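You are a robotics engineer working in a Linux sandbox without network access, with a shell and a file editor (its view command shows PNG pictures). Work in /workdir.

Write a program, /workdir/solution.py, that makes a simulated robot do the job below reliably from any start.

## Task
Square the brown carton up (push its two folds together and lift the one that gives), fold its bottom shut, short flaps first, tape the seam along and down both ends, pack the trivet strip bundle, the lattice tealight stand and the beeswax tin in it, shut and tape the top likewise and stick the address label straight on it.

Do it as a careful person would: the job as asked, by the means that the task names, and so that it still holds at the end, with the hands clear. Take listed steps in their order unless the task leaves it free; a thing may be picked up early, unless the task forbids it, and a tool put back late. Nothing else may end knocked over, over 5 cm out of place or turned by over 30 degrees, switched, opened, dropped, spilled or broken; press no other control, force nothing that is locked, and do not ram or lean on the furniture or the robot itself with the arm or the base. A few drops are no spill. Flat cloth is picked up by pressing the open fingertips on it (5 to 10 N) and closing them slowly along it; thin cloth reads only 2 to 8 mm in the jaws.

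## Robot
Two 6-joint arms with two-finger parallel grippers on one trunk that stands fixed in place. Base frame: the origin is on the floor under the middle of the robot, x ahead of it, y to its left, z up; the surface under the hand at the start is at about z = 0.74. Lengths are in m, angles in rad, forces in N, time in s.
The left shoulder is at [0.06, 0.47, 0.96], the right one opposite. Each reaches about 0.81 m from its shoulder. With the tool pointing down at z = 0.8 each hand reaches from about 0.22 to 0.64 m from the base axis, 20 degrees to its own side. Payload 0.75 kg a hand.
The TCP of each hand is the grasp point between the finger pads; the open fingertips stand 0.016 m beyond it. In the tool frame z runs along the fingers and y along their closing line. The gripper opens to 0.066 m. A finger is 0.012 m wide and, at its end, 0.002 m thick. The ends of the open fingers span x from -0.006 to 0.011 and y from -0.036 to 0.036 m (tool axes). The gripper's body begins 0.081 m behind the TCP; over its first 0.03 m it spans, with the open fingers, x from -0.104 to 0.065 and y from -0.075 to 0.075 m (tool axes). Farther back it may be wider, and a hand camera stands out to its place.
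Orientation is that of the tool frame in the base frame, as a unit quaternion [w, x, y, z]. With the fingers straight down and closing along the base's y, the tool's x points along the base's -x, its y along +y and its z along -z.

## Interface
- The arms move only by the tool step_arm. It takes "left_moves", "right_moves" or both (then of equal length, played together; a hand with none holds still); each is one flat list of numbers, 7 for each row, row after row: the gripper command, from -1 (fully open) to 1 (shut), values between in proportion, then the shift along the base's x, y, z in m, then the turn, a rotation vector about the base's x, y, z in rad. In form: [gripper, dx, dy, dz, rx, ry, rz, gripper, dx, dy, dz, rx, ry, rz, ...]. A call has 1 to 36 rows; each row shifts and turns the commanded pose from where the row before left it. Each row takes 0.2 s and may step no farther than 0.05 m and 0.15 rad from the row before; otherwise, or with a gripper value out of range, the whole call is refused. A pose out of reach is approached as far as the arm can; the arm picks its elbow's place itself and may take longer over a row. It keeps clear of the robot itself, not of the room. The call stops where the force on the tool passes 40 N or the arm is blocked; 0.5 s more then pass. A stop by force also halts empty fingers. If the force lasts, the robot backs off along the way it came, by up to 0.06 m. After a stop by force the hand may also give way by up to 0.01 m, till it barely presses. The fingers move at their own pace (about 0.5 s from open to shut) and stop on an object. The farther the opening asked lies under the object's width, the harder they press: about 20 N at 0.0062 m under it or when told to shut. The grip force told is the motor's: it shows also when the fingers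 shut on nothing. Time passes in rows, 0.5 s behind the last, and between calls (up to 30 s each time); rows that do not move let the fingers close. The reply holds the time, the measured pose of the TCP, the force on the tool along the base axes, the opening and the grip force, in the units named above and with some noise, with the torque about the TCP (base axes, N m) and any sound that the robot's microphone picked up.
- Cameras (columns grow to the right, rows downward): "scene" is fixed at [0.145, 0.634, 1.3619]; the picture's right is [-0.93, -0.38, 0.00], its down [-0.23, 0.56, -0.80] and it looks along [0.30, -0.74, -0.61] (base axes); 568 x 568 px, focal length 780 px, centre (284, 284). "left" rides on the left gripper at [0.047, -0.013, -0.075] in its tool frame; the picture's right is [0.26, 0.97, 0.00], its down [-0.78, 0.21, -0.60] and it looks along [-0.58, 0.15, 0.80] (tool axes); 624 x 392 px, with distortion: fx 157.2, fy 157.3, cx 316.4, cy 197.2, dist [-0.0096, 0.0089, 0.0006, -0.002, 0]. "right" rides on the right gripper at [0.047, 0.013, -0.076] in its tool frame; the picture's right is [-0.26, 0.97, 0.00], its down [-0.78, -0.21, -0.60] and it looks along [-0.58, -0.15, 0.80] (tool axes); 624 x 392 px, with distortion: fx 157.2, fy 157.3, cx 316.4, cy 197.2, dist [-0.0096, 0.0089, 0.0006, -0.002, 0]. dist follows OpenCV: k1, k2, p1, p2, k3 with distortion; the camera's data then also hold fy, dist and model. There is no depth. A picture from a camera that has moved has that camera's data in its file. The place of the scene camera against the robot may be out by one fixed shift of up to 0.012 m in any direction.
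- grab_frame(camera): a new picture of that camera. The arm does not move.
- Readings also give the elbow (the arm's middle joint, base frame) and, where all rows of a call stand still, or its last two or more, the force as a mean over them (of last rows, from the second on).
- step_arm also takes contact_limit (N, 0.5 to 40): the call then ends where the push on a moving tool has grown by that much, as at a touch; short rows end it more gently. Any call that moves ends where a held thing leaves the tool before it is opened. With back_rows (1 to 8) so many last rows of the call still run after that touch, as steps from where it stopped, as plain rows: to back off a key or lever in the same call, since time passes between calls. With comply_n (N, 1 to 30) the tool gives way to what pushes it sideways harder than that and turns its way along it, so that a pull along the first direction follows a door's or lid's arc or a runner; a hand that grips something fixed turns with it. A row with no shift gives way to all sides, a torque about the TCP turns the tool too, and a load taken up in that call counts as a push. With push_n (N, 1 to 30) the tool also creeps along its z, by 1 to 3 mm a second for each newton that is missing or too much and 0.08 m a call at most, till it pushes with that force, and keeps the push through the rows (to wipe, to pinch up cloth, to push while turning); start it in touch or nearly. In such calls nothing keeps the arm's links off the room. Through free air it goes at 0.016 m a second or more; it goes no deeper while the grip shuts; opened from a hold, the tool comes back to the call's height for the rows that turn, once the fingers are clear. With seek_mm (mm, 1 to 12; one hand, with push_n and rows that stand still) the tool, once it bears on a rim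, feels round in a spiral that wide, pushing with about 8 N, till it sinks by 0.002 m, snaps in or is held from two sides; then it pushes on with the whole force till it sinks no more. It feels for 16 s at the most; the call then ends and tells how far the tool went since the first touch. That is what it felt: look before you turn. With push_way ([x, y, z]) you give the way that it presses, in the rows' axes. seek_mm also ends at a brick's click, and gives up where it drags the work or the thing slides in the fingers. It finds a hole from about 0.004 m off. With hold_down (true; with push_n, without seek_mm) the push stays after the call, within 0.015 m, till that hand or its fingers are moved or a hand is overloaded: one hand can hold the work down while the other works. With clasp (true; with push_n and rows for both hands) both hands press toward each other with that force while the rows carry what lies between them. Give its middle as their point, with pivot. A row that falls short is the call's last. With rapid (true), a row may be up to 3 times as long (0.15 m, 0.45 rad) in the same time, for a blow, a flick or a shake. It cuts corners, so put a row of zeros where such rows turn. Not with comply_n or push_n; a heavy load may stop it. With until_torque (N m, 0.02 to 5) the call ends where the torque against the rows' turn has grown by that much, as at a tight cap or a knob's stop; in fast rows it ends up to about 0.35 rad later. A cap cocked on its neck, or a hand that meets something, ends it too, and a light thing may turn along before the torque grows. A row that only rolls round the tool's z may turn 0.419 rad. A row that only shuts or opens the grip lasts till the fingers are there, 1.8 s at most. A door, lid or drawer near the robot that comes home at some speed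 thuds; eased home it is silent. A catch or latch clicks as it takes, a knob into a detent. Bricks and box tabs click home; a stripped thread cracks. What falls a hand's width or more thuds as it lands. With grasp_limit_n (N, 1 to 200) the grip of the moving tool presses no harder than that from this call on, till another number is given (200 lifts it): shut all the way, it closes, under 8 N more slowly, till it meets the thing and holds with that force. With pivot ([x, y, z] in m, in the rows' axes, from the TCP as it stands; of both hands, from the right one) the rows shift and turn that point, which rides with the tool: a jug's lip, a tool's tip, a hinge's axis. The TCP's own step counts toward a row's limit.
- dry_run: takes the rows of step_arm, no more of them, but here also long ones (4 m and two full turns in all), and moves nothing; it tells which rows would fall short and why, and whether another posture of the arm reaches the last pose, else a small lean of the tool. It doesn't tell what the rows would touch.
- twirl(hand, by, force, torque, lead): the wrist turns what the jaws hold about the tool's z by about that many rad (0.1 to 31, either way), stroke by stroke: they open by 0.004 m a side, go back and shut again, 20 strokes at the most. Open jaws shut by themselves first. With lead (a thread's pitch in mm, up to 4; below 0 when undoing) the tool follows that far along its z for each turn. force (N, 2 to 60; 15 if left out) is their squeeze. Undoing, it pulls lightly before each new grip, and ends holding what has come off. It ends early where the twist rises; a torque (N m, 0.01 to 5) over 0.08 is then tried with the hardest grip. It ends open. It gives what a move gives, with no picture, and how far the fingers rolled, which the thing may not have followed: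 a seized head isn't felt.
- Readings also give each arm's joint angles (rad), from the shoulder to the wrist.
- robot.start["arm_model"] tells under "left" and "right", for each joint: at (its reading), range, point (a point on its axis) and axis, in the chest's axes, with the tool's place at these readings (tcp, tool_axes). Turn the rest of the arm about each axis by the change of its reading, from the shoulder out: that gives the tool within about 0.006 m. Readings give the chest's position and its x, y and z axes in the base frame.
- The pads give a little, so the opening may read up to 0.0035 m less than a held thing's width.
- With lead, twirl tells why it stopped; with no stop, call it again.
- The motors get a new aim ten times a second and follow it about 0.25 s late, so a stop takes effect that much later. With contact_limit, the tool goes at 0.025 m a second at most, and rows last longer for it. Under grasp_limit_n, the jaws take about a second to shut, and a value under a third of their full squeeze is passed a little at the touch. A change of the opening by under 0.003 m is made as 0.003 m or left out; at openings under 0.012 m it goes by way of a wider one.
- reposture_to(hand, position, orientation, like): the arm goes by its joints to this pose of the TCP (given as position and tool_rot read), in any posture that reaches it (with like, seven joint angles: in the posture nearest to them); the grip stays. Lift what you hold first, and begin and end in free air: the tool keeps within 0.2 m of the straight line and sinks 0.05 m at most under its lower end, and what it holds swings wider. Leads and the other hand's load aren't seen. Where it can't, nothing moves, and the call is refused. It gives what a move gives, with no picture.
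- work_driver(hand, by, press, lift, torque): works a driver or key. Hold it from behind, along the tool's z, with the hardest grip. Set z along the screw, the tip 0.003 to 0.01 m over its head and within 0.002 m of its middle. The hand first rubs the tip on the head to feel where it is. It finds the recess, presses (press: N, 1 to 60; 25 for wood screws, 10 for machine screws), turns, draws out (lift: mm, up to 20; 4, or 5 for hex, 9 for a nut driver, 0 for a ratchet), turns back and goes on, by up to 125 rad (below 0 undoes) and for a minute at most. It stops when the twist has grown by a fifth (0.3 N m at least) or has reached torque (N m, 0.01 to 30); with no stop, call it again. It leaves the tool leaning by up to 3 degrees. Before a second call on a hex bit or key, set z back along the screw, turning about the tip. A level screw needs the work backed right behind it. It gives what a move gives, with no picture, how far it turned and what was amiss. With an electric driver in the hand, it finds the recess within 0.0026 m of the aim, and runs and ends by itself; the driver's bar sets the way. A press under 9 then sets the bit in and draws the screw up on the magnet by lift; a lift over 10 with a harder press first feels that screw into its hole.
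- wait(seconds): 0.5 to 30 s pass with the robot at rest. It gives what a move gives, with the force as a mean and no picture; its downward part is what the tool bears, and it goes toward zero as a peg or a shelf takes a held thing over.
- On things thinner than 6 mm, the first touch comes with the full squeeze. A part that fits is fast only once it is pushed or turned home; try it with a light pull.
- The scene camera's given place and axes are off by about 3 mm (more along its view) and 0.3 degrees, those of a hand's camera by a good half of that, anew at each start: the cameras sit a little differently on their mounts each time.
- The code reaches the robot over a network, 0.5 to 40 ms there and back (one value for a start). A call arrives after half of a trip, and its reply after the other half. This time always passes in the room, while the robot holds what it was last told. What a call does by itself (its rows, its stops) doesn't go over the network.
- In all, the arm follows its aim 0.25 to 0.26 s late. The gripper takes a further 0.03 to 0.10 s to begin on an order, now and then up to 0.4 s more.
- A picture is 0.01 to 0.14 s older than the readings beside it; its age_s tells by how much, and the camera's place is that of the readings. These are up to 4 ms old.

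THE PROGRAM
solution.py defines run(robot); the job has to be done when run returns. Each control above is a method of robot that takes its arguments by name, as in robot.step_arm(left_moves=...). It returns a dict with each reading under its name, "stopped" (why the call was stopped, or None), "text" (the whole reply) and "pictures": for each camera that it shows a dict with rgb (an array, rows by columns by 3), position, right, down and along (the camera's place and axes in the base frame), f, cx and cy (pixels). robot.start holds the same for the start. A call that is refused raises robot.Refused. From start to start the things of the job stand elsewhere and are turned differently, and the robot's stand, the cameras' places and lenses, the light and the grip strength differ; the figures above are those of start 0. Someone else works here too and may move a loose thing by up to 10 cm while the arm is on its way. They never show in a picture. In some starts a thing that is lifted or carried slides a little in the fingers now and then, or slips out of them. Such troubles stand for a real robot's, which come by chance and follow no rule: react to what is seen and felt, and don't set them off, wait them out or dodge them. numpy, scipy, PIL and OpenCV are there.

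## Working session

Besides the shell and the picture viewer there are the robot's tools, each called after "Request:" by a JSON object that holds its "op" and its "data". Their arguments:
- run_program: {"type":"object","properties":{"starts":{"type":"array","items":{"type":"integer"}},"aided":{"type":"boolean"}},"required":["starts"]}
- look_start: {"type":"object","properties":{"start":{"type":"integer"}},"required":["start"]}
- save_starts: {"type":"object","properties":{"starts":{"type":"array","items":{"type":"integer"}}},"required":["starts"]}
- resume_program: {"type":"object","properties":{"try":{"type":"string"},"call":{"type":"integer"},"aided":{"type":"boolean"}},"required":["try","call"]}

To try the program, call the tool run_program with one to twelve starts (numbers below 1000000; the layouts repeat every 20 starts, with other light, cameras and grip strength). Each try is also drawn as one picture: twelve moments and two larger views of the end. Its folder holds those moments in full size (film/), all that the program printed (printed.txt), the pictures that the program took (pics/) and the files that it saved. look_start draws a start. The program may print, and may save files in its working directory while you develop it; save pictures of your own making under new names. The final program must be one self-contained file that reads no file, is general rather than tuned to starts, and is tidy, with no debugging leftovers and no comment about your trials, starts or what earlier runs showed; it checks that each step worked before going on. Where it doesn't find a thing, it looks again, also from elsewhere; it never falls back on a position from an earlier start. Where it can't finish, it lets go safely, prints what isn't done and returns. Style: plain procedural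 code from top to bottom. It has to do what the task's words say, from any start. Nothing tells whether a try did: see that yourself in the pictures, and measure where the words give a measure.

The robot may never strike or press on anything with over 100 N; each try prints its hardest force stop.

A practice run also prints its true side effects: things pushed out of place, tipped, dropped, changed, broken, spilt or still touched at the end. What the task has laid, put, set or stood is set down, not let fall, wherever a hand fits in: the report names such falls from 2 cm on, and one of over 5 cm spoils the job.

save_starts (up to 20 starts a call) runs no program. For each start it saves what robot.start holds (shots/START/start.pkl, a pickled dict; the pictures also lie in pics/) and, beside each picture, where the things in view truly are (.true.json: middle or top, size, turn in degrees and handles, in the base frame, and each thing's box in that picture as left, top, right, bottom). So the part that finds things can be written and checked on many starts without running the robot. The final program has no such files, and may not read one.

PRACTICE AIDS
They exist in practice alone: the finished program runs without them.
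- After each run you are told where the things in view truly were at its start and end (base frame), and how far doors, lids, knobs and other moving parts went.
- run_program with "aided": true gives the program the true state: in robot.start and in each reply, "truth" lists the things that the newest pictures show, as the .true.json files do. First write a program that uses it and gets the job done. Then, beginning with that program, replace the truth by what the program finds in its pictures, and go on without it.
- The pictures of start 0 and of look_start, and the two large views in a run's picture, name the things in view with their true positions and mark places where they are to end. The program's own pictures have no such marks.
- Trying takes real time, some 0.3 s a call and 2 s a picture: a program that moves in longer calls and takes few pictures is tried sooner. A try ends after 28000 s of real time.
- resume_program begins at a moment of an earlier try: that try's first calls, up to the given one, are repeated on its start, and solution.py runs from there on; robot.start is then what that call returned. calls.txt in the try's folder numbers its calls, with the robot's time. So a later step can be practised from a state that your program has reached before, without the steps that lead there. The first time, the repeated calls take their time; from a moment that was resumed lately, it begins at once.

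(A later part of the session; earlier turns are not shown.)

```bash
cd /workdir; cat dev/src/b_arm.py; cat /tmp/probe.py; cat /tmp/main_solution.py; cat dev/w.py
```

```text
# ---------------------------------------------------------------- arm model

HANDS = ("left", "right")
SIDE = {"left": 1, "right": -1}
OTHER = {"left": "right", "right": "left"}
SHOULDER = {"left": vec(0.06, 0.47, 0.96), "right": vec(0.06, -0.47, 0.96)}
JOINT_SIGN = {"left": vec(-1, 1, 1, -1, 1, -1), "right": vec(1, 1, 1, 1, 1, 1)}
LINKS = ((Z, NIL), (Y, vec(0.0595, 0, 0.3)), (Y, 0.2 * Z), (Z, 0.1 * Z), (Y, 0.1 * Z), (Z, 0.1 * Z))
LOWEST = vec(-3.0, -1.78, 0.07, -2.98, -1.78, -2.95)
HIGHEST = vec(3.0, 1.19, 3.07, 2.98, 2.15, 2.95)
STIFFNESS = vec(80, 160, 160, 50, 80, 20)
FRICTION = vec(0.004, 0.0115, 0.009, 0.003, 0.002, 0.005)
SAG = vec(0, -0.0175, -0.009, 0, 0, 0)
HOME = {"left": vec(-0.7, -0.1, 1.75), "right": vec(-0.1, -0.2, 1.85)}
OPEN = 0.066
TIP = 0.016


def chain(hand, q):
    """The tool's pose at the joint angles q, and a point and the axis of each joint."""
    p, R = SHOULDER[hand], np.eye(3)
    points, axes = [], []
    for angle, (axis, link) in zip(q, LINKS):
        points.append(p)
        axes.append(R @ axis)
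        R = R @ rotation(angle * axis)
        p = p + R @ link
    return p, R, np.array(points), np.array(axes)


def forward(hand, q):
    return chain(hand, q)[:2]


def jacobian(hand, q):
    p, _, points, axes = chain(hand, q)
    return np.cross(axes, p - points).T


def postures(hand, p, R):
    """The joint angles that reach a pose, one set for each way of bending the wrist."""
    wrist = p - 0.2 * R[:, 2] - SHOULDER[hand]
    upper, offset = np.hypot(0.0595, 0.3), np.arctan2(0.0595, 0.3)
    bend = (wrist @ wrist - upper ** 2 - 0.09) / (0.6 * upper)
    if abs(bend) > 0.95:
        return []
    bend = np.arccos(bend)
    q1 = np.arctan2(wrist[1], wrist[0])
    q2 = np.arccos(unit(wrist)[2]) - np.arctan2(0.3 * np.sin(bend), upper + 0.3 * np.cos(bend))
    M = (rotation(q1 * Z) @ rotation((q2 + bend) * Y)).T @ R
    return [vec(q1, q2 - offset, bend + offset, np.arctan2(s * M[1, 2], s * M[0, 2]),
                s * np.arccos(np.clip(M[2, 2], -1, 1)), np.arctan2(s * M[2, 1], -s * M[2, 0]))
            for s in (1, -1)]


def inverse(hand, p, R, near):
    """The joint angles for a pose that carry on from the posture near, or None."""
    found = [q for q in postures(hand, p, R) if q[4] * near[4] >= 0]
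    return near + wrap(found[0] - near, 2 * np.pi) if found else None


def drawn_to_reach(hand, p, R):
    """A pose, brought nearer to the shoulder if the arm is too short for it."""
    wrist = p - 0.2 * R[:, 2] - SHOULDER[hand]
    return p - max(np.linalg.norm(wrist) - 0.597, 0) * unit(wrist), R


def leeway(hand, poses, q):
    """How far the joints stay from their limits along the poses, from the posture q on."""
    least = np.inf
    for p, R, *_ in poses:
        q = inverse(hand, p, R, q)
        if q is None:
            return -np.inf
        least = min(least, *(q - LOWEST), *(HIGHEST - q), abs(q[4]) - 0.1)
    return least


def best_posture(hand, poses):
    """The posture at the first pose that serves best for all of them, with its merit."""
    rated = [(min(leeway(hand, poses, q), 0.3) + 0.02 * np.sign(q[4]), q)
             for q in postures(hand, *poses[0][:2])]
    return max(rated, key=lambda r: r[0], default=(-np.inf, None))


def tip_at(point, R):
    """The pose that puts the ends of the fingers at a point."""
    return point - TIP * R[:, 2], R


def touching(point, inward, side, lean):
    """The pose that sets the open fingertips on a face, with the camera toward one side.

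    A positive lean takes the wrist toward that side too.
    """
    R = frame(cos(lean) * inward - sin(lean) * side, side)
    return point - R @ vec(np.clip(0.0025 + 0.001 * lean, -0.006, 0.011), 0, TIP), R


# ---------------------------------------------------------------- moving
# An aim is (position, axes, opening, push); what is left out or None stays as it is, except
# that the push goes back to zero. Aims are true poses: the joints' zero errors, sag and
# friction are made up for, and a push is made by commanding the soft joints past the aim.

LINK = {}
ARM = {}
GUN = {}


def call(name, **arguments):
    try:
        reply = getattr(LINK["robot"], name)(**arguments)
    except LINK["robot"].Refused as refusal:
        raise RuntimeError(f"the robot refused a call ({refusal})") from refusal
    if "left_position" in reply:
        LINK["reading"] = reply
    return reply


def read_pose(hand):
    w, x, y, z = LINK["reading"][hand + "_tool_rot"]
    return vec(*LINK["reading"][hand + "_position"]), Rotation.from_quat([x, y, z, w]).as_matrix()


def read_joints(hand):
    q = np.delete(LINK["reading"][hand + "_joint angles"], 2) * JOINT_SIGN[hand]
    J = jacobian(hand, q)
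    error = read_pose(hand)[0] - forward(hand, q)[0]
    return q + J.T @ np.linalg.solve(J @ J.T + 1e-3 * np.eye(3), error)


def joints(hand):
    return read_joints(hand) + BELIEF["x"][ZERO[hand]]


def pose(hand):
    return forward(hand, joints(hand))


def fingertips(hand):
    p, R = pose(hand)
    return p + TIP * R[:, 2]


def lag(hand):
    """How far the hand is from its aim."""
    return pose(hand)[0] - ARM[hand]["p"]


def opening(hand):
    return LINK["reading"][hand + "_finger_gap"]


def allowed(hand, q):
    zero = BELIEF["x"][ZERO[hand]]
    return np.clip(q, LOWEST + zero, HIGHEST + zero)


def adopt(hand):
    """Takes the place where the hand has come to rest as its aim."""
    p, R = pose(hand)
    ARM[hand].update(p=p, R=R, q=joints(hand), push=NIL, way=np.zeros(6), sent=read_pose(hand))


def send(commands, **options):
    """Plays lists of commanded (position, axes, opening), cut into rows that are allowed."""
    rows = {hand: [] for hand in commands}
    for step in zip(*commands.values()):
        ends = [(ARM[hand]["sent"], end) for hand, end in zip(commands, step)]
        count = max(max(np.linalg.norm(b[0] - a[0]) / 0.049,
                        np.linalg.norm(turn_between(a[1], b[1])) / 0.148) for a, b in ends)
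        count = len(shares(count))
        for hand, (a, b) in zip(commands, ends):
            row = [1 - 2 * b[2] / OPEN, *(b[0] - a[0]) / count, *turn_between(a[1], b[1]) / count]
            rows[hand] += [row] * count
            ARM[hand]["sent"] = b[:2]
    for first in range(0, len(rows[hand]), 36):
        moves = {h + "_moves": np.ravel(r[first:first + 36]).tolist() for h, r in rows.items()}
        reply = call("step_arm", **moves, **options)
        if reply["stopped"] or "out of reach" in reply["text"] or "would meet" in reply["text"]:
            for hand in commands:
                adopt(hand)
            raise RuntimeError(f"a move was cut short ({reply['stopped'] or 'no room'})")
    return reply


def off_deck(p, R, gap):
    """A pose, shifted ahead if the robot would refuse it for meeting its own deck."""
    points = hand_points(gap) @ R.T + p - DECK[0] - DECK[2] - vec(0.007, 0, 0.004)
    return p - points[points[:, 2] < 0, 0].min(initial=0) * X, R, gap


def command(hand):
    """The pose to command so that the hand truly gets to its aim and pushes as wanted."""
    arm = ARM[hand]
    stretch = np.linalg.norm(level(chain(hand, arm["q"])[2][2:].mean(0) - SHOULDER[hand]))
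    lost = (SAG + FRICTION * arm["way"]) * vec(1, stretch / 0.36, 1, 1, 1, 1)
    bent = jacobian(hand, arm["q"]).T @ arm["push"] / STIFFNESS
    q = arm["q"] - BELIEF["x"][ZERO[hand]] + arm["bias"] + lost + bent
    return off_deck(*forward(hand, np.clip(q, LOWEST - 0.025, HIGHEST + 0.025)), arm["gap"])


def follow(paths, free=True, **options):
    """Plays lists of (joint angles, opening, push). In free air the arms' sag is learnt."""
    count = max(map(len, paths.values()))
    before = {hand: joints(hand) for hand in paths}
    commands = {hand: [] for hand in paths}
    for hand, path in paths.items():
        arm = ARM[hand]
        for q, gap, push in path + path[-1:] * (count - len(path)):
            arm.update(way=np.clip(arm["way"] + (q - arm["q"]) / 0.002, -1, 1), q=q, gap=gap, push=push)
            commands[hand].append(command(hand))
        arm["p"], arm["R"] = forward(hand, q)
    reply = send(commands, **options)
    for hand in paths:
        arm, q = ARM[hand], joints(hand)
        if free and not arm["push"].any():
            turned = np.abs(q - before[hand]) > 0.004
            arm["bias"] = arm["bias"] + 0.5 * np.clip(arm["q"] - q, -0.02, 0.02) * turned
    return reply


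def complete(hand, aim):
    arm = ARM[hand]
    given = itertools.zip_longest(aim, (arm["p"], arm["R"], arm["gap"], NIL))
    return tuple(usual if value is None else value for value, usual in given)


def play(paths, **options):
    """Moves the hands through lists of aims, one row for each; one just out of reach is approached."""
    steps = {hand: [] for hand in paths}
    for hand, aims in paths.items():
        q = ARM[hand]["q"]
        for p, R, gap, push in (complete(hand, aim) for aim in aims):
            near = drawn_to_reach(hand, p, R)
            q = inverse(hand, *near, q)
            if q is None or np.abs(allowed(hand, q) - q).max() > 0.15 or np.linalg.norm(near[0] - p) > 0.03:
                raise RuntimeError(f"the {hand} hand cannot reach {p.round(2)}")
            steps[hand].append((allowed(hand, q), gap, push))
    return follow(steps, **options)


def go(aims, step=0.03, still=0, **options):
    """Moves the hands in straight lines, by at most step a row, then rests for some rows."""
    ends = {hand: (complete(hand, (None, None, None, ARM[hand]["push"])), complete(hand, aim))
            for hand, aim in aims.items()}
    count = max(max(np.linalg.norm(b[0] - a[0]) / step, np.linalg.norm(b[3] - a[3]) / 5,
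                    np.linalg.norm(turn_between(a[1], b[1])) / 0.12) for a, b in ends.values())
    times = [*shares(count)] + [1] * still
    return play({hand: [(*blend(a, b, t), b[2], a[3] + t * (b[3] - a[3])) for t in times]
                 for hand, (a, b) in ends.items()}, **options)


def shift(offsets, **options):
    return go({hand: (ARM[hand]["p"] + offset,) for hand, offset in offsets.items()}, **options)


def both(aim, *arguments, **named):
    return {hand: aim(hand, *arguments, **named) for hand in HANDS}


def settle(*hands, within=0.001, weights=1):
    """Takes out what is left of the hands' errors in free air."""
    for _ in range(3):
        commands = {}
        for hand in hands:
            arm = ARM[hand]
            error = (arm["p"] - pose(hand)[0]) * weights
            if np.abs(error).max() > within:
                J = jacobian(hand, arm["q"])[:, :3]
                change = np.r_[J.T @ np.linalg.solve(J @ J.T + 1e-3 * np.eye(3), error), NIL]
                change *= np.abs(change) > 0.001
                way = np.where(change, np.sign(change), arm["way"])
                arm.update(bias=arm["bias"] + change - 0.15 * FRICTION * (way - arm["way"]), way=way)
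                commands[hand] = [command(hand)]
        if not commands:
            return
        send(commands)


def softness(hand, way):
    """How far the hand gives along a way, in m/N."""
    return np.sum((way @ jacobian(hand, ARM[hand]["q"])) ** 2 / STIFFNESS)


def reposture(hand, q):
    """Sends a hand in free air to a posture close by, which also renews its commanded pose."""
    arm = ARM[hand]
    arm.update(q=q, push=NIL, way=np.zeros(6))
    arm["p"], arm["R"] = forward(hand, q)
    arm["sent"] = p, R = command(hand)[:2]
    call("reposture_to", hand=hand, position=p.tolist(),
         orientation=np.roll(Rotation.from_matrix(R).as_quat(), 1).tolist(),
         like=np.insert(q * JOINT_SIGN[hand], 2, 0).tolist())


def swing(goals, gaps=None, pace=0.14):
    """Moves the arms by their joints through lists of postures."""
    paths = {}
    for hand, stops in goals.items():
        gap = (gaps or {}).get(hand, ARM[hand]["gap"])
        paths[hand] = [(a + t * (b - a), gap, NIL) for a, b in zip([ARM[hand]["q"]] + stops, stops)
                       for t in shares(np.abs((b - a) * vec(1.5, 1.5, 1.5, 1, 1, 1)).max() / pace)]
    follow(paths)


def at_home(hand, q):
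    return np.r_[HOME[hand], q[3:]]


def travel(goals, gaps=None, pace=0.14):
    """Takes the arms to new postures by way of their high places, where the wrists turn."""
    stops = {hand: [at_home(hand, ARM[hand]["q"])] for hand in goals}
    for hand, q in goals.items():
        if q[4] * ARM[hand]["q"][4] < 0:
            straight = at_home(hand, (q + ARM[hand]["q"]) / 2)
            straight[4] = -0.2 * np.sign(q[4])
            swing({hand: stops[hand] + [straight]}, pace=pace)
            reposture(hand, straight * vec(1, 1, 1, 1, -1, 1))
            stops[hand] = []
    swing({hand: stops[hand] + [at_home(hand, q), q] for hand, q in goals.items()}, gaps, pace)


def reach(plans, **options):
    """Travels to the first aim of each hand's plan, in a posture that suits the whole plan."""
    goals = {}
    for hand, aims in plans.items():
        merit, q = best_posture(hand, [drawn_to_reach(hand, *aim[:2]) for aim in aims])
        if merit < -0.12:
            raise RuntimeError(f"the {hand} hand cannot work at {aims[0][0].round(2)}")
        goals[hand] = allowed(hand, q)
    travel(goals, {hand: complete(hand, aims[0])[2] for hand, aims in plans.items()}, **options)


def go_home(*hands):
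    swing({hand: [at_home(hand, ARM[hand]["q"])] for hand in hands})


def stand_back(hand):
    """Swings a hand aside, to leave the middle of the table to the other one."""
    home = at_home(hand, ARM[hand]["q"])
    if abs(ARM[hand]["q"][0]) > 0.05:
        swing({hand: [home, np.r_[0, home[1:]]]})


import sys; sys.path.insert(0,'/workdir/dev')
from w import *
_f=sol.follow; ON=[0]
def f(paths,**kw):
    r=_f(paths,**kw); s=[t.name for t in traceback.extract_stack()]
    if 'open_folds' in s and 'drag' not in s and 'reach' not in s and ARM['right']['gap']==0 and ARM['right']['p'][2]>0.885-0.05*(ARM['left']['p'][2]>0.9):
        T={}
        for c in ('right','scene'): T.update(take(c)['truth'])
        try: p,R,th,g=truth(T); t='base %s yaw %.0f c %.0f'%((1000*level(p-WIDTH/2*R@compass(-th)))[:2].round(),heading(R[:,0]),th)
        except Exception as e: t='?'
        print('   P',D['n'],t,[((lag(h)*1000).round().astype(int).tolist(),np.round(LINK['reading'][h+'_force']).astype(int).tolist()) for h in HANDS])
    return r
sol.follow=f
import sys; sys.path.insert(0,'/workdir/dev')
from w import *
run=guard(sol.run)
"""dev wrapper around sol.py: counts calls, keeps truth, saves/restores state"""
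import sys, pickle, glob, os, traceback, time
sys.path.insert(0,'/workdir/dev')
import numpy as np
import sol
from sol import *
import box
np.set_printoptions(precision=4,suppress=True,linewidth=170)
D={'n':0,'T':{},'new':{},'pics':[]}
STATE=[k for k in ('ARM','BELIEF','THING','SITE','GUN','LIE') if hasattr(sol,k)]
_call=sol.call; _take=sol.take
def dcall(name,**kw):
    D['n']+=1; r=_call(name,**kw)
    if name=='grab_frame' and r.get('truth') is not None: D['new']={t['name']:t for t in r['truth']}; D['T'].update(D['new'])
    if r.get('heard') and D.get('loud',1): print('      heard',D['n'],r['heard'])
    if r.get('stopped') or 'out of reach' in r.get('text','') or 'would meet' in r.get('text',''): print('   STOP',D['n'],name,r.get('stopped'),[l[:160] for l in r['text'].split('\n') if 'reach' in l or 'meet' in l])
    snap(); return r
def dtake(name):
    p=_take(name); p['truth']=D['new']; p['n']=D['n']; return p
sol.call=call=dcall; sol.take=take=dtake
def snap():
    if D.get('dry'): return
    with open('states.pkl','ab') as f: pickle.dump(dict(n=D['n'],T=D['T'],reading={k:v for k,v in LINK['reading'].items() if k not in('pictures','truth','arm_model')},**{k:getattr(sol,k) for k in STATE}),f)
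def states(run,start='*'):
    o={}
    with open(glob.glob(f'/workdir/runs/{run:03d}_start{start}')[0]+'/states.pkl','rb') as f:
        while True:
            try: s=pickle.load(f)
            except EOFError: return o
            o[s['n']]=s
def restore(robot,run,n,start='*'):
    s=states(run,start)[n]; D.update(n=n,T=s['T']); LINK.update(robot=robot,reading=s['reading'])
    for k in STATE: getattr(sol,k).clear(); getattr(sol,k).update(s.get(k,{}))
    for h in HANDS:
        ARM[h].setdefault('load',[])
        if run<=88: ARM[h]['bias']=ARM[h]['bias']-vec(0,-0.016,-0.008,0,0,0)
    SITE.setdefault('gun',THING.get('gun'))
def mark(name): snap(); print('MARK',name,'call',D['n'],'t',LINK['reading']['time_s'])
def slim(p): return {k:v for k,v in p.items() if k not in('light','warmth','card','red','yellow','wood','vivid','white','clear')}
def guard(f):
    def run(robot):
        try: f(robot)
        except Exception as e:
            print('ABORT',repr(e)[:200],[(t.name,t.lineno) for t in traceback.extract_tb(e.__traceback__)][1:])
        if not D.get('dry'): snap(); print('.\n'*3+' '*3000)
    return run
NAMES={'trivet':'trivet strip bundle','stand':'lattice tealight stand','tin':'beeswax tin','label':'address label','gun':'red tape gun'}
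def true_place(name,T=None):
    t=(T or D['T'])[NAMES[name]]; c=np.array(t['handles'][0] if name=='gun' else t['centre']); return c+D.get('off',NIL),t['yaw']+(90 if name=='label' else 0)
PERIOD={'trivet':180,'stand':90,'tin':1,'label':180,'gun':360}
def to_robot(p,R=None):
    Q,t=D['T'].get('frame',(np.eye(3),NIL)); return Q@p+t if R is None else (Q@p+t,Q@R)
def true_place(name,T=None):
    t=(T or D['T'])[NAMES[name]]; c=np.array(t['handles'][0] if name=='gun' else t['centre']); return to_robot(c),t['yaw']+(90 if name=='label' else 0)+heading(D['T'].get('frame',(np.eye(3),))[0][:,0])
def align():
    D['T'].pop('frame',None); N=[n for n in NAMES if NAMES[n] in D['T']]
    a=level(np.array([true_place(n)[0] for n in N]+[box.state(D['T'])[0]]*3)); b=level(np.array([THING[n][0] for n in N]+[carton()[0]]*3)); A,B=a-a.mean(0),b-b.mean(0)
    Q=about(Z,np.degrees(np.arctan2(np.cross(A,B)[:,2].sum(),(A*B).sum()))); D['T']['frame']=Q,b.mean(0)-Q@a.mean(0)
    print('align',(D['T']['frame'][1]*1000).round(),round(heading(Q[:,0]),1),'worst',np.abs(A@Q.T-B).max().round(4))
FL=[f'{n} {e} flap' for e in('top','bottom') for n in box.WALLS]
def truth(T=None):
    p,R,th,ang=box.state(T or D['T']); return (*to_robot(p,R),th,np.array([ang.get(k,np.nan) for k in FL]))
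def compare(tag,T):
    p,R,c,f=carton(); s='%s n=%d (%.3f %.3f %.3f) yaw %.0f c %.0f f %s'%(tag,D['n'],*p,heading(R[:,0]),c,' '.join('%.0f'%a for a in f))
    try:
        q,Q,th,g=truth(T); e=(p-q)*1000; a=np.degrees(np.linalg.norm(turn_between(R,Q))); s+=' | err %.0f %.0f %.0f a %.1f c %.0f'%(*e,a,c-th)+''.join(' f%d=%.0f'%(i,g[i]) for i in range(8) if abs(f[i]-g[i])>5)
    except Exception as e: s+=' | no truth'
    print(s)
_look=sol.look
def dlook(*cams,**kw):
    if D.get('dry'): return [0,0]
    B={k:v.copy() for k,v in BELIEF.items()}; got=[]; tk=sol.take; sol.take=lambda c:(got.append(tk(c)),got[-1])[1]
    try: return _look(*cams,**kw)
    finally:
        sol.take=tk; T={}
        for p in got: T.update(p['truth'])
        tag=sys._getframe(1).f_code.co_name
        with open('looks.pkl','ab') as f: pickle.dump(dict(tag=tag,n=D['n'],B=B,kw=kw,pics=[slim(p) for p in got],T=T,frame=D['T'].get('frame')),f)
        if D.get('loud',1): compare(tag,T)
        snap()
sol.look=look=dlook
def true_gun(T):
    g=T['red tape gun']; p,R=pose('right'); h,c=[R.T@(to_robot(np.array(v))-p) for v in (g['handles'][0],g['centre'])]
    ax=unit((c-h)*[1,0,1]); tw=np.arctan2((c-h)[1],np.hypot((c-h)[0],(c-h)[2]))-np.arctan2(.018,.093); G=rotation(tw*np.cross(ax,Y))@np.column_stack([ax,Y,np.cross(ax,Y)])
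    return h,G,np.degrees(np.arctan2(ax[0],ax[2])),np.degrees(tw)
def tell_gun(tag,cams=('right',)):
    if D.get('dry'): return
    pics=[take(c) for c in cams]; T={}
    for q in pics: T.update(q['truth'])
    with open('guns.pkl','ab') as f: pickle.dump(dict(tag=tag,n=D['n'],B={k:v.copy() for k,v in BELIEF.items()},pics=[slim(p) for p in pics],T=T,frame=D['T'].get('frame')),f)
    if 'red tape gun' not in T: print(tag,'no gun'); return
    h,G,a,tw=true_gun(T); p,R=pose('right'); r=p+R@(h+G@ROLLER); s='%s n=%d h %s swing %.1f twist %.1f'%(tag,D['n'],(h*1000).round(),a,tw)
    try:
        q,Q,th,g=truth(T); u=outward(Q,'right'); d=r-q-LID*Z; s+=' roller %.0f %.0f %.0f'%(1000*(d@u),1000*(d@np.cross(Z,u)),1000*d[2])+' carton %s tilt %.1f'%(((q-carton()[0])*1000).round(),np.degrees(np.arccos(abs(Q[2,2]))))
    except Exception: pass
    print(s,'e',[((pose(k)[0]-ARM[k]['p'])*1000).round() for k in HANDS]); return h,G
_measure=sol.measure_gun
def dmeasure(first=False):
    if D.get('dry'): return
    got=[]; tk=sol.take; sol.take=lambda c:(got.append(tk(c)),got[-1])[1]; before=GUN['state']
    try: _measure(first)
    finally:
        sol.take=tk; T=got[0]['truth']; snap()
        with open('guns.pkl','ab') as f: pickle.dump(dict(tag='m',n=D['n'],before=before,first=first,B={k:v.copy() for k,v in BELIEF.items()},pics=[slim(got[0])],T=T,frame=D['T'].get('frame')),f)
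        if 'red tape gun' in T:
            h,G,a,tw=true_gun(T); q,Q=in_hand(GUN['state']); e=(q+Q@ROLLER-h-G@ROLLER)*1000
            if D.get('loud',1) or np.abs(e).max()>7: print('gun n=%d h %s swing %.0f twist %.0f err %s'%(D['n'],(h*1000).round(),a,tw,e.round()))
sol.measure_gun=measure_gun=dmeasure
def marked(name):
    f=getattr(sol,name)
    def g(*a,**k):
        r=f(*a,**k)
        if name=='find_everything' and not D.get('dry'): D['T0']=dict(D['T']); align()
        if not D.get('dry'): mark(name+(':'+a[0] if a and isinstance(a[0],str) else '')+(' -> %s'%r if isinstance(r,bool) else ''))
        return r
    g.__name__=name; setattr(sol,name,g); globals()[name]=g
for _n in 'find_everything make_room drag open_folds roll_over start_short_flaps crease_short_flaps turn_carton crease_long_flaps tape_half splay carry search_for unsplay take_label stick_label fetch_gun recover'.split(): marked(_n)
_pp=sol.pick_and_put
def dpp(hand,name,path,target):
    r=_pp(hand,name,path,target)
    if not D.get('dry'): print('   put',hand,name,'from',path[1][0].round(3),'to',path[-1][0].round(3),'ok' if r else 'LOST')
    return r
sol.pick_and_put=dpp
sol.STEPS=tuple((a,getattr(sol,b.__name__)) for a,b in sol.STEPS)

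def dprint(*a,**k):
    print(*a,**k)
    if a and isinstance(a[0],str) and a[0].startswith(('Trying again','Stopped')):
        print('   RETRY at call',D['n'],[(t.name,t.lineno) for t in traceback.extract_tb(sys.exc_info()[2]) if t.filename.endswith('sol.py')][1:])
sol.print=dprint

def drop_at(fn,k,hand='right',gap=0.034):
    """dev: opens the hand after the k-th move made inside function fn, as a stand-in for a slip"""
    f=sol.follow; st={'k':k}
    def g(paths,**kw):
        r=f(paths,**kw)
        if any(t.name==fn for t in traceback.extract_stack()):
            st['k']-=1
            if st['k']==0:
                sol.follow=f; a=ARM[hand]; p,R=a['sent']; sol.send({hand:[(p,R,gap)]*3+[(p,R,a['gap'])]*3})
                for h in paths: adopt(h)
                print('DROP',fn,k,'call',D['n']); raise RuntimeError('test drop')
        return r
    sol.follow=g
def where_gun():
    g=D['T'].get('red tape gun'); print('   gun truly',g['handles'],g['yaw'],g['tilt'])
_sf=sol.search_for
def dsf(*names):
    _sf(*names); r=names[0]; t=D['T'].get(NAMES[r]); print('   found',r,THING[r][0].round(3),THING[r][1],LIE[r],'truly',t and (true_place(r)[0].round(3),round(true_place(r)[1]),t['tilt']))
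sol.search_for=dsf

def drop_after(rows,hand='right',gap=0.034):
    """dev: opens the hand after so many rows of holding the gun, as a stand-in for a slip"""
    f=sol.send; st={'k':rows}
    def g(commands,**kw):
        if GUN and hand in commands and commands[hand][0][2]==0 and 0.012<opening(hand)<0.024:
            n=len(commands[hand])
            if st['k']<n:
                sol.send=f; k=st['k']; c={h:v[:k+1] for h,v in commands.items()}
                c={h:v+[(*v[-1][:2],gap if h==hand else v[-1][2])]*7+[v[-1]]*3 for h,v in c.items()}
                try: f(c)
                except RuntimeError: pass
                for h in commands: adopt(h)
                print('DROP',rows,[t.name for t in traceback.extract_stack() if t.name in('take_gun','tape_along','tape_down','put_gun','tape_half')][-1],'row',k,'of',n,'call',D['n'],'at',pose(hand)[0].round(2)); raise RuntimeError('test drop')
            st['k']-=n
        return f(commands,**kw)
    sol.send=g
    return lambda:setattr(sol,'send',f)
def gun_truth(tag=''):
    T={}
    for c in ('right','left','scene'): T.update(take(c)['truth'])
    g=T.get('red tape gun'); print('   gun',tag,g and (np.round(g['handles'][0],3),g['yaw'],'tilt',g['tilt'],'mid',g['centre']))
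marked('drag_gun'); marked('lay_gun_flat'); marked('take_gun'); marked('put_gun')
_lg=sol.let_go
def dlg():
    _lg()
    if not D.get('dry') and GUN: gun_truth()
sol.let_go=dlg
def drop_trials(counts):
    for k in counts:
        undo=drop_after(k)
        try: insist(tape_once) 
        except RuntimeError as e: print('FAILED',k,e); return
        finally: undo()
def tape_once():
    if sol.send.__name__=='g': tape_half()
```

```bash
cd /workdir; cat dev/src/e_carry.py; cat dev/src/z_run.py; ls runs/121_start75 runs/121_start75/film; cat runs/121_start75/printed.txt
```

```text
# ---------------------------------------------------------------- carrying the goods

GOODS = {"trivet": vec(0.14, 0.042, 0.019), "stand": vec(0.052, 0.052, 0.04), "tin": vec(0.05, 0.05, 0.02)}
GRIP_HEIGHT = {"trivet": 0.023, "stand": 0.039, "tin": 0.022}
SYMMETRY = {"trivet": 180, "stand": 90, "tin": 30}
FLOOR = 0.012
LEANS = (0, 10, -10, 20, -20, 30, -30, 40, -40, 50, -50)


def block(middle, size):
    """A box that stands on the point middle."""
    return middle + size[2] / 2 * Z, np.eye(3), size / 2


def body(name, place, yaw):
    """The boxes of a thing. Its place is on the floor under it, the table's height being 0."""
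    if name == "label":
        yaw = wrap(yaw, 180)
        parts = [block(0.026 * X, vec(0.116, 0.12, 0.076)), block(NIL, vec(0.116, 0.078, 0.076))]
    elif name == "gun":
        left = -Y if LIE.get(name) == "fallen gun" else Y
        parts = [block(NIL, vec(0.13, 0.03, 0.044)), block(0.125 * X + 0.024 * left, vec(0.12, 0.11, 0.058)),
                 block(0.21 * X - 0.02 * left, vec(0.08, 0.055, 0.058))]
    elif name == "leaflet":
        parts = [(vec(0.097 + s * 0.046, 0, 0.133), about(Y, -20 * s), vec(0.003, 0.21, 0.141)) for s in (1, -1)]
    elif name == "tin":
        parts = [(0.01 * Z, about(Z, a), GOODS[name] * vec(0.49, 0.13, 0.5)) for a in range(0, 180, 30)]
    else:
        parts = [block(NIL, GOODS[name])]
    return moved(parts, place + TABLE * Z, about(Z, yaw))


def obstacles(*but):
    askew = max(0, *(0.55 * SIDE[hand] * BELIEF["x"][ZERO[hand]][0] for hand in HANDS))
    boxes = moved([DECK], askew * X, np.eye(3))
    boxes += [box for name in THING if name not in but for box in body(name, *THING[name])]
    return as_boxes(boxes + ([] if "carton" in but else list(zip(*carton_boxes(*carton())))))


def outline(boxes):
    boxes = as_boxes(boxes)
    return placed(edge_points(np.maximum(boxes[2], 0.005), 0.01), boxes)


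def distances(points, boxes):
    """How near each of the points comes to the boxes."""
    beyond = np.abs((points - boxes[0][:, None]) @ boxes[1]) - boxes[2][:, None]
    return (np.linalg.norm(np.maximum(beyond, 0), axis=-1) + np.minimum(beyond.max(-1), 0)).min(0)


def clearance(points, boxes):
    return distances(points, boxes).min()


@functools.lru_cache(None)
def hand_points(gap):
    return outline(hand_boxes(gap))


def hand_room(p, R, boxes, points=hand_points(OPEN)):
    points = points @ R.T + p
    near = np.linalg.norm(np.maximum(np.abs(((p - boxes[0])[:, None] @ boxes[1])[:, 0]) - boxes[2], 0), axis=1) < 0.2
    return clearance(points, [column[near] for column in boxes]) if near.any() else 0.1


def grasps(hand, name, place, yaw, lean, boxes, offset=0.0):
    """The poses, with their room, in which a hand can hold a good at a place, so far off its middle.

    In the carton the hand may also tilt sideways, so that the good lands on one edge first.
    """
    def room(p, R):
        if tight:
            return hand_room(p, R, boxes, hand_points(width + 0.008))
        return max(hand_room(p, R, boxes), min(hand_room(p, R, boxes, hand_points(width + 0.012)), 0.005))

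    found, tight, width = [], place[2] > 0, GOODS[name][1]
    tilts = (0, 8, -8, 14, -14) if tight else (0,)
    for way, tilt in itertools.product(yaw + np.arange(0, 360, SYMMETRY[name]), tilts):
        R = about(compass(way), tilt) @ frame(sin(lean) * compass(way) - cos(lean) * Z, compass(way))
        p = place + (TABLE + GRIP_HEIGHT[name] + width / 2 * abs(sin(tilt))) * Z - 0.0025 * R[:, 0]
        p += offset * compass(way)
        if postures(hand, p + 0.07 * Z, R) and postures(hand, p, R):
            found.append((room(p, R) - 0.00005 * abs(tilt), p, R))
    return sorted((g for g in found if g[0] > (0.0045 if tight else 0.003)), key=lambda g: -g[0])


def carry_path(start, end, height, turn):
    """Down to one grasp, up to a height, across while turning about the upright, and down to the other."""
    across = [(level(start[0] + t * (end[0] - start[0])) + height * Z, about(Z, t * turn) @ start[1])
              for t in np.r_[0, shares(max(np.linalg.norm(end[0] - start[0]) / 0.025, abs(turn) / 7))]]
    return [(start[0] + 0.07 * Z, start[1]), start, *across, (across[-1][0], end[1]), end]


def route(hand, name, origin, starts, ends, boxes):
    """The room, path and turn of the best way from one of some grasps to one of some others."""
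    pairs = sorted(itertools.product(starts[:4], ends[:4]), key=lambda pair: -min(pair[0][0], pair[1][0]))
    for (room, *start), (other, *end) in pairs:
        short = wrap(heading(end[1][:, 1]) - heading(start[1][:, 1]))
        points = np.vstack([hand_points(OPEN), (outline(body(name, *origin)) - start[0]) @ start[1]])
        heights = [(start[0][2] + 0.024, 0.012), (0.87, 0.005), (0.965, 0.005)][int(origin[0][2] > 0):]
        for turn, (height, margin) in itertools.product((short, short - 360 * np.sign(short)), heights):
            path = carry_path(start, end, height, turn)
            if abs(turn) < 230 and all(hand_room(*aim, boxes, points) > margin for aim in path[-3:1:-1]):
                if best_posture(hand, path)[0] > 0.02:
                    return min(room, other, 0.016), path, turn
    return 0, None, 0


def plan_carry(name, targets):
    """The best way found of taking a good to one of the targets, which come in order of merit."""
    boxes = obstacles(name)
    grips = itertools.product((0, 0.024, -0.024) if name == "trivet" else (0,), HANDS, LEANS)
    picks = {(hand, lean, off): grasps(hand, name, *THING[name], lean, boxes, off) for off, hand, lean in grips}
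    best = (0, None)
    for rank, target in enumerate(itertools.islice(targets, 60) if any(picks.values()) else []):
        for (hand, lean, offset), starts in picks.items():
            worth = (1 - abs(lean) / 160 - rank / 80) * (0.15 if offset else 1)
            if starts and worth * min(starts[0][0], 0.016) > best[0]:
                ends = grasps(hand, name, *target, lean, boxes, offset)
                room, path, turn = route(hand, name, THING[name], starts, ends, boxes)
                if worth * room > best[0]:
                    best = worth * room, (hand, path, (target[0], THING[name][1] + turn))
    return best[1]


def overhead(hand, p, R):
    """The highest pose over a given one that is worth going to and within reach."""
    usable = [q for q in postures(hand, p, R) if leeway(hand, [(p, R)], q) > -0.06]
    for up in np.arange(0.98 - p[2], 0, -0.02):
        if usable and all(leeway(hand, [(p + (up + 0.02) * Z, R)], q) > -0.1 for q in usable):
            return p + up * Z, R
    return p, R


def refind(name, pictures, kind=None, within=0.018):
    """Tells whether the pictures show a thing in its place, and notes that place more exactly."""
    place, yaw = THING[name]
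    sure, *seen = locate(kind or LIE.get(name, name), pictures, (place, within + 0.002, within + 0.002))
    if sure > 1 and np.linalg.norm(seen[0] - place) < within:
        THING[name] = seen[0], yaw + wrap(seen[1] - yaw, SYMMETRY.get(name, 180)) * (name != "tin")
        return True
    return False


def in_carton(place):
    p, R, _, _ = carton()
    return R[2, 2] > 0.8 and (np.abs(level(place - p) @ R)[:2] < (END, FLANK)).all()


def search_views(near):
    """Postures from which to look for a thing, those nearest to a place first."""
    views = [(hand, q) for hand in HANDS for q in SURVEY[hand]]
    for hand, side in itertools.product(HANDS, (X, -X)):
        merit, q = best_posture(hand, [((level(carton()[0]) if in_carton(near) else near) + Z, frame(-Z, side))])
        if merit > 0.05:
            views.append((hand, tuple(q)))
    views = [view for view in views if hand_room(*forward(*view), obstacles()) > 0.025]
    return sorted(views, key=lambda view: np.linalg.norm(level(forward(*view)[0]) - near))


def locate_good(name, pictures, area):
    """How sure the best match of a displaced good is, its place and heading, and the way it lies."""
    def best(*where):
        return max(((*locate(lie, pictures, *where), lie) for lie in LOOKS if name in lie.split()),
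                   key=lambda seen: seen[0])

    seen = best(area, obstacles(name, "carton"))
    return best((seen[1] + FLOOR * Z, 0.03, 0.03)) if in_carton(seen[1]) else seen


def search_for(name):
    """Looks from ever more sides for a thing that has been moved or has fallen, the last time from close by."""
    pictures, near, enough = {}, level(THING[name][0]), 1
    areas = [(near, 0.16, 0.16)] * 2 + [TABLE_TOP] * 3
    if name == "gun":
        areas, enough = [(vec(0.42, SITE["gun"][0][1] + 0.22, 0), 0.32, 0.42)] * 4, 6
    for area in areas:
        for hand, q in [view for view in search_views(near) if view not in pictures][:3]:
            stand_back(OTHER[hand])
            travel({hand: vec(*q)}, {hand: OPEN})
            pictures[hand, q] = take(hand)
            go_home(hand)
        seen = list(pictures.values())
        sure, place, yaw, lie = locate_gun(seen, area) if name == "gun" else locate_good(name, seen, area)
        if sure > 1 and np.linalg.norm(level(place) - near) < 0.08 and len(seen) >= enough:
            THING[name], LIE[name] = (place, yaw), lie
            for other in GOODS:
                refind(other, seen)
            return
        if sure > 0.7:
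            near = level(place)
    raise RuntimeError(f"the {name} is lost")


def jaw_gap(name, grasp):
    """The opening that leaves as much room round a good as beside the fingers, and that room."""
    width, boxes = GOODS[name][1], obstacles(name)
    return max((min((gap - width) / 2, hand_room(*grasp, boxes, hand_points(gap))), gap)
               for gap in np.arange(OPEN, width + 0.007, -0.004))[::-1]


def carry(name, find_targets):
    """Takes a good to one of the targets; tells whether any of them was within reach."""
    confirmed = False
    for _ in range(6):
        plan = plan_carry(name, find_targets())
        if not plan:
            return False
        hand, path, target = plan
        place, yaw = THING[name]
        stand_back(OTHER[hand])
        reach({hand: [(*overhead(hand, *path[0]), OPEN)] + path})
        tight = place[2] or hand_room(*path[1], obstacles(name)) < 0.003
        go({hand: (*path[0], jaw_gap(name, path[1])[0] if tight else OPEN)})
        seen = refind(name, [take(hand)]) or confirmed
        turn = about(Z, THING[name][1] - yaw)
        start = THING[name][0] + turn @ (path[1][0] - place), turn @ path[1][1]
        path = carry_path(start, path[-1], path[2][0][2], target[1] - THING[name][1])
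        fits = leeway(hand, path, ARM[hand]["q"]) > 0 and jaw_gap(name, start)[1] > 0.002
        arrived = seen and fits and pick_and_put(hand, name, path, target)
        go({hand: overhead(hand, ARM[hand]["p"], ARM[hand]["R"])}, step=0.02)
        go_home(hand)
        if arrived:
            return True
        if fits or not seen:
            search_for(name)
            confirmed = not seen and np.linalg.norm(THING[name][0] - place) < 0.008
    raise RuntimeError(f"the {name} could not be carried")


def follow_carton(hand, end):
    """Looks at the carton past the load; gives the pose that lies in it as end did."""
    p, R, _, _ = carton()
    doubt(0.002, 1)
    fit_carton([take(hand)])
    turn = about(Z, heading(carton()[1][:, 0]) - heading(R[:, 0]))
    return level(carton()[0]) + turn @ (end[0] - level(p)), turn @ end[1]


def pick_and_put(hand, name, path, target):
    """Grips gently, carries, sets down and lets go; tells whether the good came all the way."""
    def holding():
        return np.abs(opening(hand) - GOODS[name]).min() < 0.006

    height, (end, R), arrived = path[2][0][2], path[-1], False
    go({hand: (*path[0], jaw_gap(name, path[1])[0])})
    settle(hand, within=0.002)
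    back = inverse(hand, *path[2], ARM[hand]["q"])
    try:
        go({hand: path[1]}, step=0.015, free=False)
        go({hand: (None, None, 0)}, still=3, grasp_limit_n=12)
        if holding():
            ARM[hand]["load"] = moved(moved(body(name, *THING[name]), -path[1][0], np.eye(3)), NIL, path[1][1].T)
            go({hand: path[2]}, step=0.02)
            play({hand: path[3:-1]})
            if target[0][2]:
                end, R = follow_carton(hand, path[-1])
                go({hand: (level(end) + height * Z, R)})
                go({hand: (end + 0.07 * Z,)}, step=0.02)
            settle(hand, within=0.002)
            go({hand: (end + 0.008 * Z,)}, step=0.015, free=False)
            if lag(hand)[2] < 0.006:
                settle(hand, within=0.002)
            arrived = holding()
            go({hand: (end - 0.002 * Z,)}, step=0.004, free=False)
    except RuntimeError:
        arrived = False
        if holding():
            go({hand: (level(ARM[hand]["p"]) + height * Z,)})
            swing({hand: [back]})
            go({hand: path[1]}, step=0.015, free=False)
    if ARM[hand]["load"]:
        THING[name] = (target[0] + level(end - path[-1][0]), target[1]) if arrived else (level(pose(hand)[0]), 0)
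    ARM[hand]["load"] = []
    go({hand: (None, None, min(opening(hand) + 0.011, OPEN) if arrived else OPEN)}, still=1, grasp_limit_n=200)
    return arrived


def table_places(name, wish, busy=None):
    """Free places for a good among the other things, the nearest to the wished one first."""
    others = obstacles(name)
    leftmost = THING["label"][0][1] + 0.1
    shape = outline(body(name, NIL, 0))
    places = [vec(x, y, 0) for x in np.arange(0.26, 0.61, 0.02) for y in np.arange(leftmost - 0.03, -0.3, -0.02)]
    for place in sorted(places, key=lambda place: np.linalg.norm(place - wish)):
        for yaw in {"trivet": (0, 45, 90, 135), "stand": (0, 45), "tin": (0,)}[name]:
            points = shape @ about(Z, yaw).T + place
            on_table = points[:, 0].min() > 0.225 and points[:, 1].max() < leftmost
            if on_table and clearance(points, others) > 0.012 and (busy is None or clearance(points, busy) > 0.007):
                yield place, yaw


def bring(name, find_targets):
    """Takes a good to one of the targets, if need be by way of places nearer to both arms."""
    def nearer():
        now = np.linalg.norm(THING[name][0] - middle)
        return itertools.takewhile(lambda place: np.linalg.norm(place[0] - middle) < now - 0.04,
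                                   table_places(name, middle))

    middle = SITE["spot"] + vec(-0.04, 0.19, 0)
    while not carry(name, find_targets):
        if not carry(name, nearer):
            return False
    return True


def sliding_ways(name, lengths):
    """The shifts over the table by which a thing meets nothing else."""
    shape, boxes = outline(body(name, *THING[name])), obstacles(name)
    least = min(clearance(shape, boxes), 0.007) - 0.002
    ways = [far * compass(angle) for far in lengths for angle in range(-90, 270, 20)]
    return [way for way in ways if all(clearance(shape + t * way, boxes) > least for t in shares(6))]


def slide(name, spot, ways, gap, force):
    """Slides a thing, under fingertips that press on a spot of it, by the first way that a hand can go."""
    def plan(way, hand, lean, side):
        aims = [(*touching(spot + t * way, -Z, compass(side), lean), gap) for t in np.linspace(0, 1, 16)]
        room = min(hand_room(*aim[:2], boxes, hand_points(gap)) for aim in aims[::5])
        return min(room, 0.01, 0.1 * best_posture(hand, aims)[0]), hand, aims, way

    boxes, (place, yaw) = obstacles(name), THING[name]
    choices = list(itertools.product(HANDS[::-1], (0, 20, -20), range(0, 360, 30)))
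    plans = (max((plan(way, *choice) for choice in choices), key=lambda p: p[0]) for way in ways[:8])
    _, hand, aims, way = next((p for p in plans if p[0] > 0.002), [None] * 4)
    if not hand:
        return False
    stand_back(OTHER[hand])
    reach({hand: [(*overhead(hand, *aims[0][:2]), OPEN)] + aims})
    if name in GOODS and not refind(name, [take(hand)]):
        go_home(hand)
        search_for(name)
        return True
    aims = [(point + THING[name][0] - place, *rest) for point, *rest in aims]
    go({hand: (aims[0][0] + 0.03 * Z, *aims[0][1:])})
    settle(hand, within=0.002)
    go({hand: (*aims[0], -4 * Z)}, step=0.006, free=False)
    play({hand: [(point + lag(hand) * Z, *rest, -force * Z) for point, *rest in aims[:1] + aims]}, free=False)
    shift({hand: 0.025 * Z}, step=0.008, free=False)
    go({hand: overhead(hand, *aims[-1][:2])})
    go_home(hand)
    THING[name] = THING[name][0] + way, yaw
    return True


def slide_clear(name):
    """Slides a good that cannot be gripped where it lies to where it can be."""
    def merit(way):
        rooms = [room for hand in HANDS for lean in LEANS[:5]
                 for room, *_ in grasps(hand, name, place + way, yaw, lean, obstacles(name))[:1]]
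        return np.minimum(rooms, 0.012).sum() - 0.1 * np.linalg.norm(way)

    (place, yaw), shape = THING[name], outline(body(name, *THING[name]))
    ways = [way for way in sliding_ways(name, (0.04, 0.08)) if (shape + way)[:, 0].min() > 0.225
            and (place + way)[1] < max(place[1], THING["label"][0][1] + 0.06)]
    top = {"fallen trivet": 0.038, "fallen stand": 0.05}.get(LIE.get(name), 0.021)
    if not in_carton(place) and slide(name, place + (TABLE + top) * Z, sorted(ways, key=merit)[::-1], 0, 7):
        search_for(name)


def make_room(busy):
    """Moves aside those goods that are in the way, or that the standing carton would hem in."""
    def in_reach(name, place):
        shell = block(SITE["spot"] + TABLE * Z, vec(0.27, 2 * END, 0.17))
        boxes = as_boxes([*zip(*obstacles("carton", *GOODS)), shell])
        return any(room > 0.008 and best_posture("left", [(p, R), (p + 0.11 * Z, R)])[0] > 0.1
                   for lean in LEANS[:7] for room, p, R in grasps("left", name, *place, lean, boxes))

    def better_places(name):
        return lambda: (place for place in table_places(name, THING[name][0], busy) if in_reach(name, place))

    def in_the_way():
        return [name for name in GOODS if clearance(outline(body(name, *THING[name])), busy) < 0.005]

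    tried = []
    for _ in range(4 * len(GOODS)):
        if any(bring(name, better_places(name)) for name in in_the_way()):
            continue
        hemmed_in = [name for name in GOODS if name not in tried + in_the_way() and not in_reach(name, THING[name])]
        if hemmed_in:
            tried.append(hemmed_in[-1])
            bring(tried[-1], better_places(tried[-1]))
        elif not any(bring(name, lambda: table_places(name, THING[name][0], busy)) for name in in_the_way()):
            break
    for name in in_the_way():
        slide_clear(name)
    if in_the_way():
        raise RuntimeError(f"there is no room to put the {in_the_way()[0]} aside")


# ---------------------------------------------------------------- the job

def begin(robot):
    LINK.update(robot=robot, reading=robot.start)
    BELIEF.update(x=np.zeros(45), P=np.zeros((45, 45)), axes=np.eye(3))
    for hand in HANDS:
        ARM[hand] = {"gap": OPEN, "bias": np.zeros(6), "load": []}
        adopt(hand)


def let_go():
    """Stops pushing, lays the gun down if it is held, and takes the open hands up and away."""
    if GUN and ARM["right"]["gap"] == 0 and opening("right") > 0.015:
        with contextlib.suppress(RuntimeError):
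            go({"right": gun_aim(0.28, 0.04, 8)}, step=0.02, free=False)
        put_gun()
    elif GUN:
        THING["gun"] = level(fingertips("right") + 0.1 * pose("right")[1][:, 2]), 0
    for hand in HANDS:
        with contextlib.suppress(RuntimeError):
            p, R = pose(hand)
            go({hand: (p - 0.03 * R[:, 2] + 0.02 * Z, R)}, step=0.01, free=False)
            go({hand: overhead(hand, ARM[hand]["p"], R)}, step=0.02, free=False)
        swing({hand: [at_home(hand, ARM[hand]["q"])]}, {hand: OPEN})
        reposture(hand, ARM[hand]["q"])


def recover():
    """After a mishap: lets go, finds the carton anew and puts the gun and the carton back."""
    let_go()
    look_from_above()
    if GUN:
        fetch_gun()
    if upper_flaps() and carton()[3].min() > -30:
        strayed = np.linalg.norm(level(carton()[0]) - SITE["spot"]) > 0.025
        if strayed or hinge(upper_flap(Y))[1][1] < cos(12):
            with contextlib.suppress(RuntimeError):
                turn_carton(upper_flap(Y))


def insist(step, *arguments, tries=5):
    for attempt in range(1, tries + 1):
        try:
            if attempt > 1:
                recover()
            return step(*arguments)
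        except RuntimeError as trouble:
            if attempt == tries:
                raise
            print(f"Trying again, as {trouble}.")


def turn_by(quarters):
    for _ in range(quarters):
        insist(turn_carton, upper_flap(-X))


def square_up():
    insist(make_room, plan_site(), tries=3)
    insist(open_folds)
    insist(roll_over, onto_flaps, -Z)


def fold_shut():
    insist(crease_short_flaps)
    turn_by(1)
    insist(crease_long_flaps)
    turn_by(1)


def fold_bottom():
    insist(start_short_flaps)
    fold_shut()


def tape_seam():
    insist(tape_half, tries=8)
    turn_by(2)
    insist(tape_half, tries=8)


def turn_over():
    insist(roll_over, onto_side, X)
    insist(roll_over, onto_bottom, Z)


def fill():
    SITE["spot"] = USUAL_SPOT
    insist(turn_carton, upper_flap(Y))
    insist(splay)
    insist(pack)
    insist(unsplay)


def put_label_on():
    stick_label(*insist(take_label, tries=3))


STEPS = (("find the things", find_everything), ("square the carton up", square_up),
         ("fold the bottom shut", fold_bottom), ("tape the bottom", tape_seam),
         ("turn the carton over", turn_over), ("pack the goods", fill), ("fold the top shut", fold_shut),
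         ("tape the top", tape_seam), ("stick the label on", put_label_on))


def run(robot):
    begin(robot)
    for done, (_, step) in enumerate(STEPS):
        try:
            step()
        except Exception as trouble:
            print(f"Stopped, as {trouble}. Not done: {', '.join(name for name, _ in STEPS[done:])}.")
            break
    with contextlib.suppress(RuntimeError):
        let_go()
runs/121_start75:
calls.txt
film
film.png
pics
printed.txt
solution.py

runs/121_start75/film:
00_0s.png
01_48s.png
02_112s.png
03_181s.png
04_300s.png
05_505s.png
06_695s.png
07_940s.png
08_1165s.png
09_1435s.png
10_1776s.png
11_2089s.png
Trying again, as the stand is lost.
Trying again, as the stand is lost.
Trying again, as the stand is lost.
Trying again, as the stand is lost.
Stopped, as the stand is lost. Not done: pack the goods, fold the top shut, tape the top, stick the label on.
```

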